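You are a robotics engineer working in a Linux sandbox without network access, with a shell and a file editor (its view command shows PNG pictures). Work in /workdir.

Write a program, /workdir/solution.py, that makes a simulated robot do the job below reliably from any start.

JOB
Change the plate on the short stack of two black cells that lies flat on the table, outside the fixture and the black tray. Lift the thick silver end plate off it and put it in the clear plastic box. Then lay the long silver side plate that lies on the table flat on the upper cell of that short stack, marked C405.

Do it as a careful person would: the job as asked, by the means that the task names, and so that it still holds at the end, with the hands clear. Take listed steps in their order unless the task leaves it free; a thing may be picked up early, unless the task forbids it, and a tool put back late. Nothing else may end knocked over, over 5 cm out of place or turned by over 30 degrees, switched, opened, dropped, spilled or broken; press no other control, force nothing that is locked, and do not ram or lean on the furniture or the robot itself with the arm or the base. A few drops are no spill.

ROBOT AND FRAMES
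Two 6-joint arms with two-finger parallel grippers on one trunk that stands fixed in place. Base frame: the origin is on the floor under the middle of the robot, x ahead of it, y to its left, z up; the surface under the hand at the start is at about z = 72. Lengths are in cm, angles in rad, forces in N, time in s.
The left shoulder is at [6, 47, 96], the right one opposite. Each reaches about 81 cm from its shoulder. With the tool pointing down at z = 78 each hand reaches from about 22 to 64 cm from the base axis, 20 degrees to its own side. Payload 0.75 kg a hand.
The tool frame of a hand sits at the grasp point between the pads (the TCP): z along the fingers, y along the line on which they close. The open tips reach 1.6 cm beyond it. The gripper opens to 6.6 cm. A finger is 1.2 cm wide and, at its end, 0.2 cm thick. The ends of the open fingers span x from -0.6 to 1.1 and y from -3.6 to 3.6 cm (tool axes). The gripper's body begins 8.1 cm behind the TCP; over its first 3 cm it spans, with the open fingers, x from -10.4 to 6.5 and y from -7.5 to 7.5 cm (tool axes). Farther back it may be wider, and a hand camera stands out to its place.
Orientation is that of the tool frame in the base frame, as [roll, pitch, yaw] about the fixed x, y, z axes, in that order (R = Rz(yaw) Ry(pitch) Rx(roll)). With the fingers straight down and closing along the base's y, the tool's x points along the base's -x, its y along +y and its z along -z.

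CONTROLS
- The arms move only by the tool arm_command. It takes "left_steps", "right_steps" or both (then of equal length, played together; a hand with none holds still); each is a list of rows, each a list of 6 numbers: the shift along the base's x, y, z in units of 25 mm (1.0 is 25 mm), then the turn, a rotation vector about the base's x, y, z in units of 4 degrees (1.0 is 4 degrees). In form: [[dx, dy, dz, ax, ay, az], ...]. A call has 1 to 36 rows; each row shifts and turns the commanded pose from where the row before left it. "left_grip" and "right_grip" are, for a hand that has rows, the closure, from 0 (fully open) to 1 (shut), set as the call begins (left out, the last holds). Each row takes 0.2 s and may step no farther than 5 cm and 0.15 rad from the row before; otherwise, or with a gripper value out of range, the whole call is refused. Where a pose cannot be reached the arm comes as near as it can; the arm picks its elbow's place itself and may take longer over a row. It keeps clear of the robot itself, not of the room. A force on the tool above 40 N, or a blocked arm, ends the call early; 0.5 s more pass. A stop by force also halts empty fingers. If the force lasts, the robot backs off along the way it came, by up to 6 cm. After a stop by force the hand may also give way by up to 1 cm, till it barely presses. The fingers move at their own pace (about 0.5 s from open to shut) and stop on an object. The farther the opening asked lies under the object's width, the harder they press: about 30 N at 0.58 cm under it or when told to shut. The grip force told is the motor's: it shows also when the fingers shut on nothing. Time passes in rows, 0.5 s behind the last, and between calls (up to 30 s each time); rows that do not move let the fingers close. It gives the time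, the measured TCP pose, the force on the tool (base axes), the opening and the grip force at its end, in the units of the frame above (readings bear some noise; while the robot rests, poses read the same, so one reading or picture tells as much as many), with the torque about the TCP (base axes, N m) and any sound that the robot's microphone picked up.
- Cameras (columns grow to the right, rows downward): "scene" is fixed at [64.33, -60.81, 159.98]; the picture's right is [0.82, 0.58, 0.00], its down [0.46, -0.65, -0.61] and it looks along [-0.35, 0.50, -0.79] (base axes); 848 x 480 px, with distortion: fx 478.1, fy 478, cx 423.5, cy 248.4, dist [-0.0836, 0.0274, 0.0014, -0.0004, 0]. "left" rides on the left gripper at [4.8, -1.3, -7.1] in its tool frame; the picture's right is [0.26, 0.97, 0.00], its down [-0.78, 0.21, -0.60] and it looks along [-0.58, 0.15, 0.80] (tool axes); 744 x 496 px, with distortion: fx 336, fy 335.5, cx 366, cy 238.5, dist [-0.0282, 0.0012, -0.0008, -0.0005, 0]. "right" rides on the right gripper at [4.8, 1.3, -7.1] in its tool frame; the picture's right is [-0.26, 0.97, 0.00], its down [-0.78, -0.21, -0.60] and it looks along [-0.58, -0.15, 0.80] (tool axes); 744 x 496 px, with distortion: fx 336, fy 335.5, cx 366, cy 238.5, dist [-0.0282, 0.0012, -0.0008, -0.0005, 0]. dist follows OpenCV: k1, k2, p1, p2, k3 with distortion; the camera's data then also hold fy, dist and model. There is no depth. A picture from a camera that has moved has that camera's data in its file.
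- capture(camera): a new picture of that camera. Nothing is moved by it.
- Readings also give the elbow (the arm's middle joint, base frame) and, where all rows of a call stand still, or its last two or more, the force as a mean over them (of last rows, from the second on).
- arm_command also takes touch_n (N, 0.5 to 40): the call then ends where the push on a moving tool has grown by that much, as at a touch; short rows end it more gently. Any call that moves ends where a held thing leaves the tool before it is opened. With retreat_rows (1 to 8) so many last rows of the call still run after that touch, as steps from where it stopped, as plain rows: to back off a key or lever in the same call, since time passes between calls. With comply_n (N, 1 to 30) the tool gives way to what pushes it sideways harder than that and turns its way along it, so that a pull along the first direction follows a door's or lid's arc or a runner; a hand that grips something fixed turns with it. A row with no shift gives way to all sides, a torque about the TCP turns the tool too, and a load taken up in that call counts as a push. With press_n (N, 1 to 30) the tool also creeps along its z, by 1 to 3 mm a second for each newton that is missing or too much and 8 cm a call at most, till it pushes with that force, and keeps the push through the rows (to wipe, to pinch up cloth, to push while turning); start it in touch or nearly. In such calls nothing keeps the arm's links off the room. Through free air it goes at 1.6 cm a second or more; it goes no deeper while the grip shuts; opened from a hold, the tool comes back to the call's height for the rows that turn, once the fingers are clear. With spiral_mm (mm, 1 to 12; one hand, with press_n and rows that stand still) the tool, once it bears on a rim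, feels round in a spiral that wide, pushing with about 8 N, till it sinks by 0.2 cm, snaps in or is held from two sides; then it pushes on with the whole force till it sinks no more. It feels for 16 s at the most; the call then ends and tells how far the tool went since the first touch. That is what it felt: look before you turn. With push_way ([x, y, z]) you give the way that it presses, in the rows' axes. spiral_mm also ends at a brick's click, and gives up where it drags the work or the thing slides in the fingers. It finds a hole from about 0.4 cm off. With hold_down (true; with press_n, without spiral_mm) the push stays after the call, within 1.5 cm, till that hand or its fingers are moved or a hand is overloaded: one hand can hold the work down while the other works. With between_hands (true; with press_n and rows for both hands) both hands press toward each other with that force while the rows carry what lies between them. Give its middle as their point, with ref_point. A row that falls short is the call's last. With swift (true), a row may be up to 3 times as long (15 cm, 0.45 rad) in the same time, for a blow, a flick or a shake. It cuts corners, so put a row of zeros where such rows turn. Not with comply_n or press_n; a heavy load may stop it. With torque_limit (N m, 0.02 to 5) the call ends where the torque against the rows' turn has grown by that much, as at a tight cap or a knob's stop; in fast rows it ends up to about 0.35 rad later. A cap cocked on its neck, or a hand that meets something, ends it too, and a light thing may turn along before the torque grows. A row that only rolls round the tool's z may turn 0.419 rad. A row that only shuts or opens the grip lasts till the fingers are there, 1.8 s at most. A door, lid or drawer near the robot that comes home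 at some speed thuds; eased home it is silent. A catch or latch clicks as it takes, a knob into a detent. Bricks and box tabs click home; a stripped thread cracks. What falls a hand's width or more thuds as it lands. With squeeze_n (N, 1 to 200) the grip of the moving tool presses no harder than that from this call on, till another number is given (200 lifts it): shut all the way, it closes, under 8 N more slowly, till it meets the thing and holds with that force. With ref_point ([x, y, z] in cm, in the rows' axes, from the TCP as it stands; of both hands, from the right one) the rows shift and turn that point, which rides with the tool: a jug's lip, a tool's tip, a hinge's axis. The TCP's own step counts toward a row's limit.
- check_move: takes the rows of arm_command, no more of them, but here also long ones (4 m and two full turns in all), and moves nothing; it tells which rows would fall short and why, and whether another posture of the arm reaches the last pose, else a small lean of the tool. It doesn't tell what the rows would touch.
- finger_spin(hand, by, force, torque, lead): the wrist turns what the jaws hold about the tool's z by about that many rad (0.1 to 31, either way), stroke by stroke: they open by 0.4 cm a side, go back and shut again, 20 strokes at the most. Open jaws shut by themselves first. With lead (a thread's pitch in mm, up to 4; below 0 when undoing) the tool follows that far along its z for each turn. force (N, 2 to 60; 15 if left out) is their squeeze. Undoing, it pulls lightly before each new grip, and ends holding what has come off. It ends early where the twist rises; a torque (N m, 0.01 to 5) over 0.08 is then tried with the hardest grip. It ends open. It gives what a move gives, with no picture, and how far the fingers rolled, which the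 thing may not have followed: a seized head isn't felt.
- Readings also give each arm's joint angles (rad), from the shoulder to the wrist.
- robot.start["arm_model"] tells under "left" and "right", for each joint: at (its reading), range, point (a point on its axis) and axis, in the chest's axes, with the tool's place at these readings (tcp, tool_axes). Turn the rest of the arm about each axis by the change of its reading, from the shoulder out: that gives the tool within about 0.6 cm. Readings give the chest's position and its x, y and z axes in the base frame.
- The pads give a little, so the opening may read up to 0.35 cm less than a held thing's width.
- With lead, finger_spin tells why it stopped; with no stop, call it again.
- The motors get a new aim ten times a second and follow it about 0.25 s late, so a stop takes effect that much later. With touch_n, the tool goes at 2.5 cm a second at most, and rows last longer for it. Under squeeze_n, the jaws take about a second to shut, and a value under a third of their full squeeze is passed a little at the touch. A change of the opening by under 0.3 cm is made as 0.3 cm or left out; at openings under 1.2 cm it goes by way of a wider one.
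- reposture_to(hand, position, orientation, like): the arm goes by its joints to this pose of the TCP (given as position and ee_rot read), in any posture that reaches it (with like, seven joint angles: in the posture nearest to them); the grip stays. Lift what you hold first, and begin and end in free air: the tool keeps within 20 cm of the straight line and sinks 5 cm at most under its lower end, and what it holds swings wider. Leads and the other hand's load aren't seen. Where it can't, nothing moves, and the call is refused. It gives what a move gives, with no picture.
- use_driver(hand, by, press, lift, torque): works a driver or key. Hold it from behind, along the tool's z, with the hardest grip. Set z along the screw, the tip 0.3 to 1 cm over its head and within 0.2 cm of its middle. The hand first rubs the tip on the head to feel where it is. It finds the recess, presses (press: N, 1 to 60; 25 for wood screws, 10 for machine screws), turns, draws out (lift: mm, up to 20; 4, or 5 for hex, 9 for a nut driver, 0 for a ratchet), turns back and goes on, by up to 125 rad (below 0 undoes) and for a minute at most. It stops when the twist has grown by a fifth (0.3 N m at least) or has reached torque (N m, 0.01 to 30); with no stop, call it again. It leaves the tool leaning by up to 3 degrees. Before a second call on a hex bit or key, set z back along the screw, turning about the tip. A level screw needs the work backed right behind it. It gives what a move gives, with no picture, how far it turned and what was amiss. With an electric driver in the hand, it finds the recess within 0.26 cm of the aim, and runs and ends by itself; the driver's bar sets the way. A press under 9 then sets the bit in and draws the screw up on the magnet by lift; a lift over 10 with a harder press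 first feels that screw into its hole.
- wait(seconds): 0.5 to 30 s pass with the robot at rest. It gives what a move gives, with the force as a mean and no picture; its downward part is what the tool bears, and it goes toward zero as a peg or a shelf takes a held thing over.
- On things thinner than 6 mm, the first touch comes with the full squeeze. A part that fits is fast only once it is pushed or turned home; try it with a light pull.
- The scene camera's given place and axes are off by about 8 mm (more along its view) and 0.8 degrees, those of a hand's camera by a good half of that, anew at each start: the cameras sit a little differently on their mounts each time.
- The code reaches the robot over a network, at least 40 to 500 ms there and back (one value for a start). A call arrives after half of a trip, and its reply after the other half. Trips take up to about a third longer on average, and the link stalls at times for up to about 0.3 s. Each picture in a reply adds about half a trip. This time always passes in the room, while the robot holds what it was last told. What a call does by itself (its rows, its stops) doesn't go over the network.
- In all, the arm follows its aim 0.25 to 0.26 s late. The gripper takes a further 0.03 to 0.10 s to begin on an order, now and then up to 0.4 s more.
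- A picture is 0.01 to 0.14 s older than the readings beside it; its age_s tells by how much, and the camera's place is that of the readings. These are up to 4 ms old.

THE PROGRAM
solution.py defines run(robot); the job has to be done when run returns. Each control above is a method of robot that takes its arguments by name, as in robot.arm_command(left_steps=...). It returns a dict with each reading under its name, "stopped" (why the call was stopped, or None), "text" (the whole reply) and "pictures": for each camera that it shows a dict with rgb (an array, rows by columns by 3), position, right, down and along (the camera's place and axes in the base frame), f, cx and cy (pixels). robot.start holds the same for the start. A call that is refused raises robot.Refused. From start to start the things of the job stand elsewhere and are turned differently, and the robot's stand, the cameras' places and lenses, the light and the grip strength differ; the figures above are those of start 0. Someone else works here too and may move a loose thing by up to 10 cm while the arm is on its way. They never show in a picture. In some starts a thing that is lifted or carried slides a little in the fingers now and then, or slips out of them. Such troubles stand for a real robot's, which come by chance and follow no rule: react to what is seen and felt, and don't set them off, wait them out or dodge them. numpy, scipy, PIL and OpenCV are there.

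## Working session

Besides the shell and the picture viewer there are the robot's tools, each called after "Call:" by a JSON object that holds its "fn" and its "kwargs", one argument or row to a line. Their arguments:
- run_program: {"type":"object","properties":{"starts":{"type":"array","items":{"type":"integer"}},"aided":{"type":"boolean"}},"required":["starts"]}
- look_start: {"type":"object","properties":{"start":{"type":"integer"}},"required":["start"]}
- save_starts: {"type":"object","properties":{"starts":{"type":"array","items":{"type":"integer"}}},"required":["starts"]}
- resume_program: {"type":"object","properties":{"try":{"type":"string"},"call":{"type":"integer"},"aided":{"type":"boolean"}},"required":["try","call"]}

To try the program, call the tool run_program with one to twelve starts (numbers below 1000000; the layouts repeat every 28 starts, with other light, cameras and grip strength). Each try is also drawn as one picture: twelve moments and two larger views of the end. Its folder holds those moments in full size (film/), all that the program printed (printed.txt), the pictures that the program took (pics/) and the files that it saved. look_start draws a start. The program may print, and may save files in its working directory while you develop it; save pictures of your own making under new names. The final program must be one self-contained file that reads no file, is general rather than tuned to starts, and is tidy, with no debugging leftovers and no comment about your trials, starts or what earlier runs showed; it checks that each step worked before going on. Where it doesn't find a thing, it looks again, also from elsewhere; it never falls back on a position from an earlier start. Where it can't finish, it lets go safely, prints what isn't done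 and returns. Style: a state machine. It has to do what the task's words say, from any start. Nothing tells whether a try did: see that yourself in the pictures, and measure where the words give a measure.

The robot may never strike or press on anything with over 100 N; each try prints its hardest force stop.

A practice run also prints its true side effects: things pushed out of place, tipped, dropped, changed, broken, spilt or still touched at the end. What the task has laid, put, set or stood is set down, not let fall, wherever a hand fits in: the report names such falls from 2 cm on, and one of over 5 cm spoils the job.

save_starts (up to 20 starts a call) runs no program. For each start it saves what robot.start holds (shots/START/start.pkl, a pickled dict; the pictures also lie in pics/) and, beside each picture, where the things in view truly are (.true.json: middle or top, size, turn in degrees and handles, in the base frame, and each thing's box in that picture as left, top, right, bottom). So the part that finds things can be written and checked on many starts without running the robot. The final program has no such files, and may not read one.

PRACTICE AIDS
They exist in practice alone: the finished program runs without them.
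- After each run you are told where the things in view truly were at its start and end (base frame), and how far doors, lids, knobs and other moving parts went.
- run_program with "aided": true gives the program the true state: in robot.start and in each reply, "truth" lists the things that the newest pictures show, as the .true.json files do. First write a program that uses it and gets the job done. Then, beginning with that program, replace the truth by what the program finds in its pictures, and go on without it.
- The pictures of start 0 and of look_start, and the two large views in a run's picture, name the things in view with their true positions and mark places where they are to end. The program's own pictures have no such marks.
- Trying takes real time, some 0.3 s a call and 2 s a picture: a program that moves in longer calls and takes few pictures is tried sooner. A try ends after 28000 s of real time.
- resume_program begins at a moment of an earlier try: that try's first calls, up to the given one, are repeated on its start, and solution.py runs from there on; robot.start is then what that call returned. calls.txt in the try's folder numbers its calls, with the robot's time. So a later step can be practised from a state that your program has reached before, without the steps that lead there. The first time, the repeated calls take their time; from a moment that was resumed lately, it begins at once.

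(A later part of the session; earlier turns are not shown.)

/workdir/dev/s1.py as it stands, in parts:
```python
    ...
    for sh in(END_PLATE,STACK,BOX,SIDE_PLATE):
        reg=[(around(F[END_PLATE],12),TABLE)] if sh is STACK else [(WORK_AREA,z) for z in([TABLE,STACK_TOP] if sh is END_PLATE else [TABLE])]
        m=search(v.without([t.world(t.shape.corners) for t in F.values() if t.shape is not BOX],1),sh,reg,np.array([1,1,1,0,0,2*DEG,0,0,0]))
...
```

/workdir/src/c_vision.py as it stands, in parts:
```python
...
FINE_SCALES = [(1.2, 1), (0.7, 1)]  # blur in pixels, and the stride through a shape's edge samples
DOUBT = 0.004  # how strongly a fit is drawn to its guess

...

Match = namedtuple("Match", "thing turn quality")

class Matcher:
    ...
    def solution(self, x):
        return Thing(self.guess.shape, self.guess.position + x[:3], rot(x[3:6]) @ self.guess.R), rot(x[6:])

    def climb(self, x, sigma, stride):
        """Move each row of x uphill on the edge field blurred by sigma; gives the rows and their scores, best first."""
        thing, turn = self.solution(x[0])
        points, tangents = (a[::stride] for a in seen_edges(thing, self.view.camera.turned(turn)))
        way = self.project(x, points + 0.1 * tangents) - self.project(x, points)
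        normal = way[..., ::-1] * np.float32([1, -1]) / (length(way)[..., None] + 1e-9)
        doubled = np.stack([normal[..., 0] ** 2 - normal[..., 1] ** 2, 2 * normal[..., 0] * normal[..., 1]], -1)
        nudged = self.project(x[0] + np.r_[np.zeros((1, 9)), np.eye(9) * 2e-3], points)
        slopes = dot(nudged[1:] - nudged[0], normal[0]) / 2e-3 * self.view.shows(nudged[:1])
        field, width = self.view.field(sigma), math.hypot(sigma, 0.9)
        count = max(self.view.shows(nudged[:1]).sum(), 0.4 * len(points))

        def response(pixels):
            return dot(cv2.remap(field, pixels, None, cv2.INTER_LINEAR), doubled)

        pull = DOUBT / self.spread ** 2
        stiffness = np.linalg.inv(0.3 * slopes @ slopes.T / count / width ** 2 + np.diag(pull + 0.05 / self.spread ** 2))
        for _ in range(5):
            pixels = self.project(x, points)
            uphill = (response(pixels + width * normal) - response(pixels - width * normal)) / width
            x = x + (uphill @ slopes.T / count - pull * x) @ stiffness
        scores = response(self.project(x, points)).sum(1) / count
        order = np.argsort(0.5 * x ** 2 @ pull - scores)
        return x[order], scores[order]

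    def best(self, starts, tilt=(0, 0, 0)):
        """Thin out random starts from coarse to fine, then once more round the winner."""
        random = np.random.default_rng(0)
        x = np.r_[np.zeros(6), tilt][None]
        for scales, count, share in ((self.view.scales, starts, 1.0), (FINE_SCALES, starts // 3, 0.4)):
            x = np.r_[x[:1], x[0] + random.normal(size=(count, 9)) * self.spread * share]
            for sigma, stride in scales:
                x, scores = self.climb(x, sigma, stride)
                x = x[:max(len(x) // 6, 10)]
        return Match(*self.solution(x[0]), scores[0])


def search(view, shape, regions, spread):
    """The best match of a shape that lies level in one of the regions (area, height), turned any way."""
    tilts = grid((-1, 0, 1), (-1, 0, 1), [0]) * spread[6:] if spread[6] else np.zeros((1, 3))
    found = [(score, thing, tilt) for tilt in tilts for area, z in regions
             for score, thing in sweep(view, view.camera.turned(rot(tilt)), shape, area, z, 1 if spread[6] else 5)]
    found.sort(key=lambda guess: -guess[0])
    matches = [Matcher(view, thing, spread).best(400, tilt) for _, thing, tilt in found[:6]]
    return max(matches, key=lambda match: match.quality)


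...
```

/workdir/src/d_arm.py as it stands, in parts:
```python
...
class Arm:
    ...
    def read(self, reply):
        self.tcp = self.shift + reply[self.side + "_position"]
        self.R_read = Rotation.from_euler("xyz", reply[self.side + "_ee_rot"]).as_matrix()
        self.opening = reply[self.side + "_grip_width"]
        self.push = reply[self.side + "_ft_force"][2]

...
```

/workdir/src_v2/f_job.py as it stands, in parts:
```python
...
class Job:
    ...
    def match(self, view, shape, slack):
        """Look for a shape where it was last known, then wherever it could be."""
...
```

View /workdir/view/a.png

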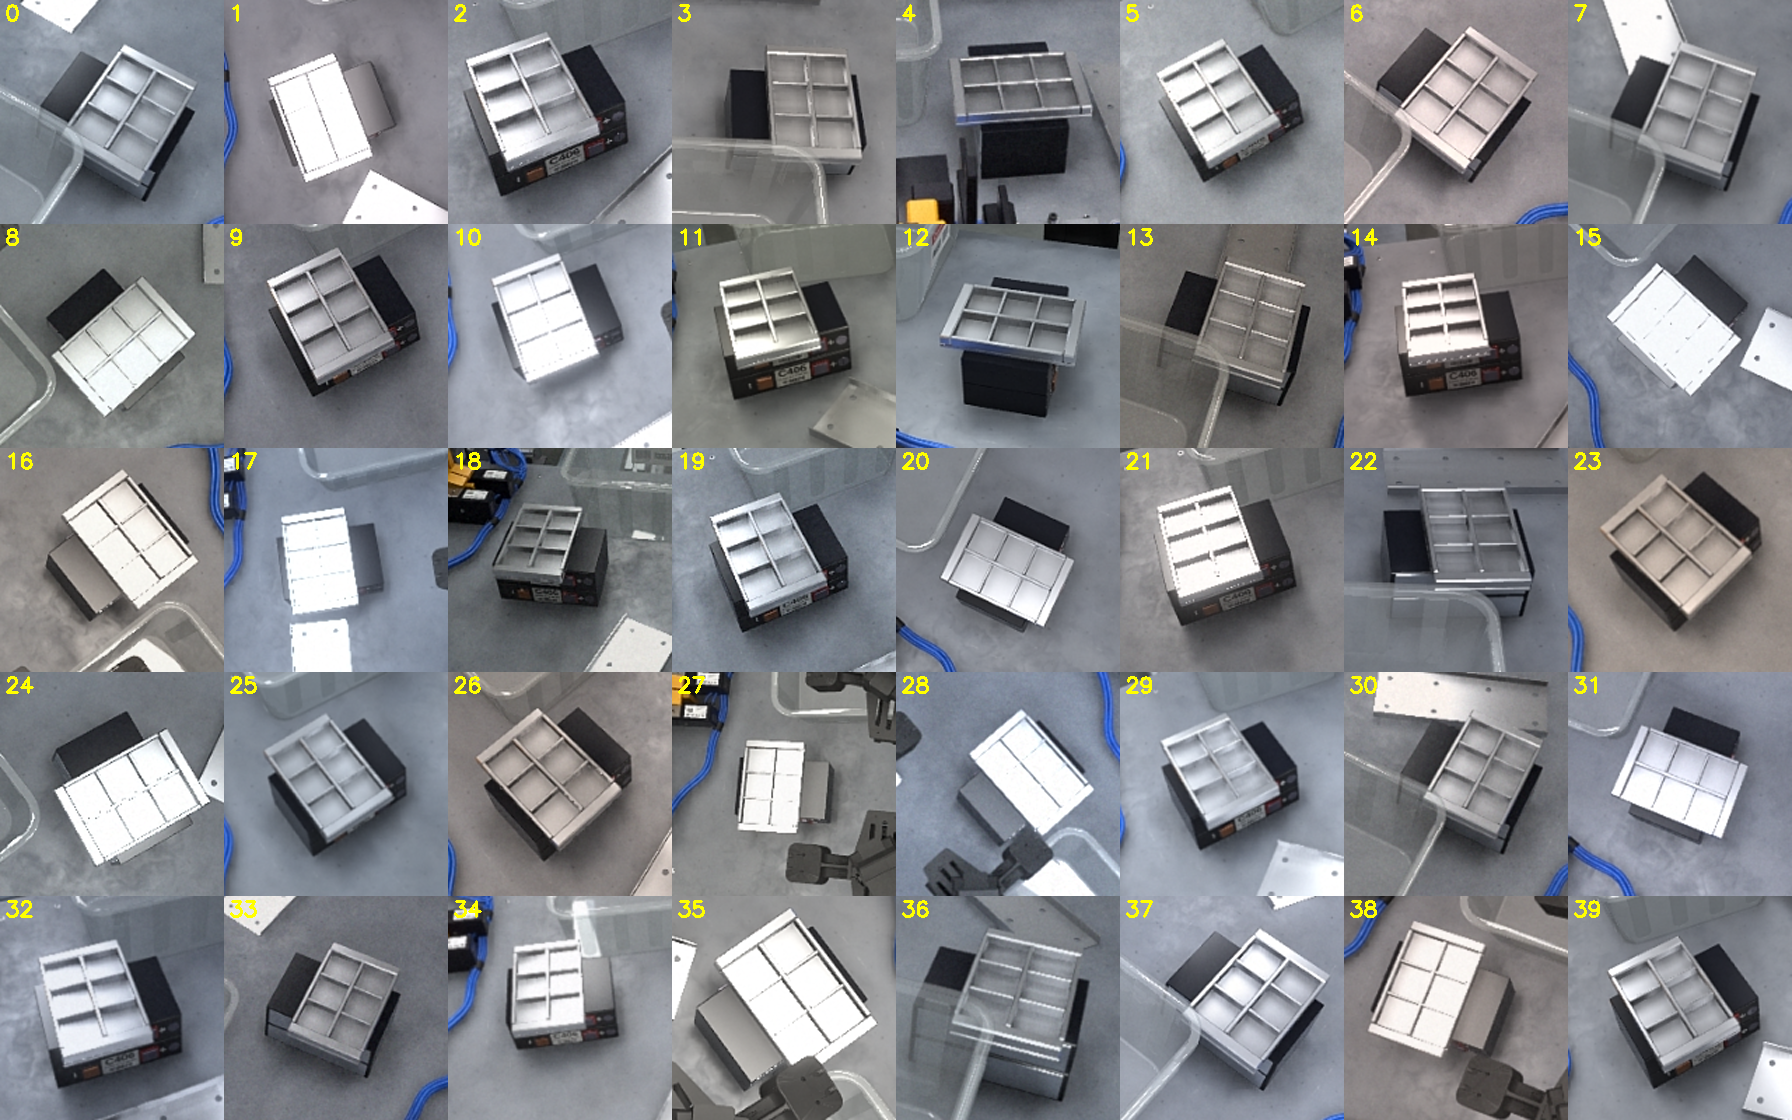

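```bash
cd /workdir; python3 - <<'EOF'
def sub(path,a,b):
    s=open(path).read(); assert s.count(a)==1,(path,a,s.count(a)); open(path,'w').write(s.replace(a,b))
C='src/c_vision.py'
sub(C,'Match = namedtuple("Match", "thing turn quality")','''class Match(namedtuple("Match", "thing turn quality share")):
    """A fitted thing, the camera's turn, how well the edges in view agree, and the share of them that is in view."""

    @property
    def evidence(self):
        return (self.quality - CHANCE) * self.share''')
sub(C,"DOUBT = 0.004","CHANCE = 0.15  # the quality of a match with nothing in particular\nDOUBT = 0.004")
sub(C,"        return x[order], scores[order]\n","        return x[order], scores[order[0]], count / len(points)\n")
sub(C,"gives the rows and their scores, best first.","gives the rows, best first, and its rating.")
sub(C,"x, scores = self.climb(x, sigma, stride)","x, *rating = self.climb(x, sigma, stride)")
sub(C,"return Match(*self.solution(x[0]), scores[0])","return Match(*self.solution(x[0]), *rating)")
sub(C,"key=lambda match: match.quality)","key=lambda match: match.evidence)")
EOF
sed -i 's/around(F\[END_PLATE\],12)/around(F[END_PLATE],4)/' dev/s1.py; python3 dev/s1.py | cut -c1-3,45-170 | awk '{print}' | grep -n "" | sed 's/  */ /g' | cut -d: -f2
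```

```text
 0 stac q0.49 dz-0.6 [0.2 0.2] 0 | box q0.60 dz 0.5 [0. 0.] -0 | side q0.56 dz-0.1 [0.1 0.2] -0 1.8
 1 stac q0.52 dz-0.5 [0.2 0.1] -1 | box q0.56 dz 0.3 [-0.1 -0.1] -1 | side q0.67 dz 0.0 [0.2 0.1] 0 1.7
 2 stac q0.68 dz-0.5 [ 0.1 -0.3] 1 | box q0.42 dz 1.3 [ 0.8 -0.2] 3 | side q0.62 dz-0.5 [-0.2 -0.5] 1 1.6
 3 stac q0.50 dz 0.2 [0. 0.3] -0 | box q0.59 dz 0.4 [-0.1 -0. ] 0 | side q0.43 dz 1.1 [0.1 0.5] 1 1.7
 4 stac q0.64 dz-0.6 [-0.2 0. ] 0 | box q0.57 dz 0.7 [-0.7 -0. ] -0 | side q0.52 dz-0.0 [-0.4 0.1] -0 1.6
 5 stac q0.52 dz-0.5 [ 0.4 -0. ] -0 | box q0.52 dz 1.8 [0.3 0.2] 0 | side q0.64 dz-0.3 [-0.1 -0.2] 1 1.6
 6 stac q0.54 dz 0.4 [-0.1 0.2] 1 | box q0.59 dz 1.6 [ 0.2 -0.1] 0 | side q0.57 dz 0.9 [-0.5 0.3] 0 1.5
 7 stac q0.59 dz-2.0 [0.1 0.2] 0 | box q0.61 dz-0.9 [0.2 0.7] -0 | side q0.56 dz-3.1 [ 0.5 -0.6] 0 1.6
 8 stac q0.63 dz-1.1 [0.1 0.2] 0 | box q0.71 dz-1.0 [0.1 0.5] -0 | side q0.62 dz-1.9 [ 0.1 -0.3] -0 1.7
 9 stac q0.53 dz 0.4 [-0. 4.3] 0 | box q0.43 dz 0.6 [ 0.1 -0.3] 0 | side q0.64 dz 0.7 [-0.2 0.2] 1 1.6
10 stac q0.54 dz-0.5 [ 0.4 -0.1] -0 | box q0.55 dz 0.8 [0. 0.1] -0 | side q0.72 dz-0.0 [ 0.2 -0.2] -1 1.6
11 stac q0.55 dz-0.5 [ 0.3 -0.4] 0 | box q0.43 dz 0.1 [ 0.2 -0.6] 1 | side q0.61 dz 0.3 [-0. -0.5] 1 1.5
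12 stac q0.64 dz 0.1 [ 0.1 -0.1] -1 | box q0.59 dz 2.6 [-0.5 -0. ] -0 | side q0.52 dz 0.6 [0.5 0.1] -1 1.6
13 stac q0.44 dz 0.3 [0.2 0.2] -0 | box q0.55 dz 1.6 [-0.2 -0.2] -0 | side q0.31 dz-2.1 [-19.7 -60.1] 89 BAD 1.7
14 stac q0.61 dz 0.3 [-0.1 -0.2] -0 | box q0.35 dz-0.5 [ 19.1 -18.2] 90 BAD | side q0.62 dz-0.1 [-0.1 -0. ] 1 1.6
15 stac q0.62 dz-0.7 [-0.1 0.1] 0 | box q0.63 dz 1.5 [ 0.2 -0.1] 0 | side q0.68 dz 0.5 [-0.2 0.2] 1 1.6
16 stac q0.64 dz 0.6 [0.1 0. ] 2 | box q0.64 dz 1.3 [ 0.2 -0.4] 1 | side q0.71 dz-0.4 [-0.7 -0. ] 1 1.7
17 stac q0.56 dz 2.5 [0.1 0.1] -0 | box q0.66 dz 2.2 [-0.2 -0.2] 0 | side q0.67 dz 2.8 [0.3 0.5] -0 1.6
18 stac q0.64 dz 0.1 [ 0.2 -0.1] -0 | box q0.48 dz 1.3 [-0.5 0.5] 1 | side q0.61 dz-0.0 [0.3 0.1] 0 1.6
19 stac q0.62 dz 1.0 [ 0.1 -0.1] -0 | box q0.45 dz 1.9 [ 0. -0.2] 0 | side q0.64 dz 0.8 [0.1 0.2] 1 1.6
20 stac q0.58 dz 2.2 [0.1 0.1] 0 | box q0.60 dz 3.0 [ 0. -0.4] 1 | side q0.71 dz 2.6 [-0.3 0.7] 1 1.6
21 stac q0.53 dz-1.5 [ 0.1 -0.2] -0 | box q0.39 dz 0.5 [ 0.3 -0. ] 0 | side q0.59 dz-1.0 [-0.2 -0.5] 1 1.7
22 stac q0.50 dz-1.6 [0.1 0.6] 1 | box q0.61 dz-1.0 [0.6 0.6] -0 | side q0.42 dz-0.2 [-0.1 0.3] 1 1.6
23 stac q0.70 dz-0.0 [ 0. -0.1] -0 | box q0.53 dz 3.3 [-0.1 -0.5] 1 | side q0.70 dz 1.0 [-0.4 -0.1] 0 1.5
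24 stac q0.62 dz-0.3 [ 0. -0.] 0 | box q0.69 dz 0.8 [-0.2 -0. ] -1 | side q0.63 dz 0.8 [0.2 0.4] -1 1.6
25 stac q0.68 dz-0.8 [ 0.2 -0.1] -1 | box q0.55 dz 0.9 [-0.1 0.2] -1 | side q0.72 dz 0.1 [ 0.4 -0. ] -1 1.6
26 stac q0.71 dz-1.6 [ 0.1 -0.2] 0 | box q0.51 dz 0.4 [ 0.4 -0. ] 1 | side q0.71 dz-1.1 [-0.2 -0.6] 1 1.6
27 stac q0.50 dz-0.5 [0.1 0.1] -0 | box q0.58 dz-0.4 [0.2 0.2] 0 | side q0.66 dz-0.9 [ 0.1 -0.1] 1 1.6
28 stac q0.64 dz-0.9 [ 0.1 -0.1] 0 | box q0.78 dz-0.3 [-0.1 0.3] -0 | side q0.32 dz-0.1 [ 28.5 -51.3] 0 BAD 1.7
29 stac q0.67 dz-1.8 [ 0.3 -0.3] -0 | box q0.54 dz 0.6 [0.7 0.4] 0 | side q0.64 dz-0.9 [ 0.1 -0.7] 1 1.6
30 stac q0.54 dz 0.7 [0.2 0.3] 0 | box q0.56 dz 1.5 [-0. -0.2] -0 | side q0.55 dz 1.2 [0.1 0.4] -0 1.7
31 stac q0.53 dz 0.3 [0. 0.2] 1 | box q0.51 dz 1.3 [ 0. -0.] 0 | side q0.64 dz 0.8 [-0. 0.4] -1 1.5
32 stac q0.57 dz-1.4 [-0.1 -0.2] -1 | box q0.43 dz 0.0 [0.2 0.5] 0 | side q0.67 dz-0.7 [ 0.2 -0.4] -0 1.7
33 stac q0.62 dz-1.1 [0. 0.2] 1 | box q0.57 dz 0.9 [0.3 0.2] -0 | side q0.54 dz-1.4 [ 0.1 -0.2] -1 1.7
34 stac q0.63 dz 1.0 [ 0. -0.1] -0 | box q0.44 dz 2.1 [-0.5 -0.2] 0 | side q0.68 dz 0.4 [0.1 0.4] -0 1.6
35 stac q0.50 dz-0.7 [-0.1 -0.1] 0 | box q0.72 dz 0.8 [-0.1 0.2] 0 | side q0.33 dz 0.2 [ 25. -44.4] -40 BAD 1.7
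36 stac q0.38 dz-2.6 [ 3.3 -0.8] -89 BAD | box q0.50 dz-0.3 [0.5 0.6] 1 | side q0.52 dz-2.2 [-0.2 -1. ] 1 1.8
37 stac q0.56 dz-0.4 [0.1 0.1] 1 | box q0.64 dz 0.3 [0.3 0. ] 0 | side q0.58 dz-0.8 [ 0. -0.3] 1 1.7
38 stac q0.60 dz 0.7 [0.1 0.1] 0 | box q0.54 dz 1.9 [-0.1 -0.1] -0 | side q0.72 dz 1.1 [-0.1 0.2] -0 1.8
39 stac q0.69 dz-1.4 [ 0.2 -0.2] 0 | box q0.48 dz 0.5 [0.2 0.1] 0 | side q0.64 dz-0.8 [ 0.1 -0.5] 0 1.8
```

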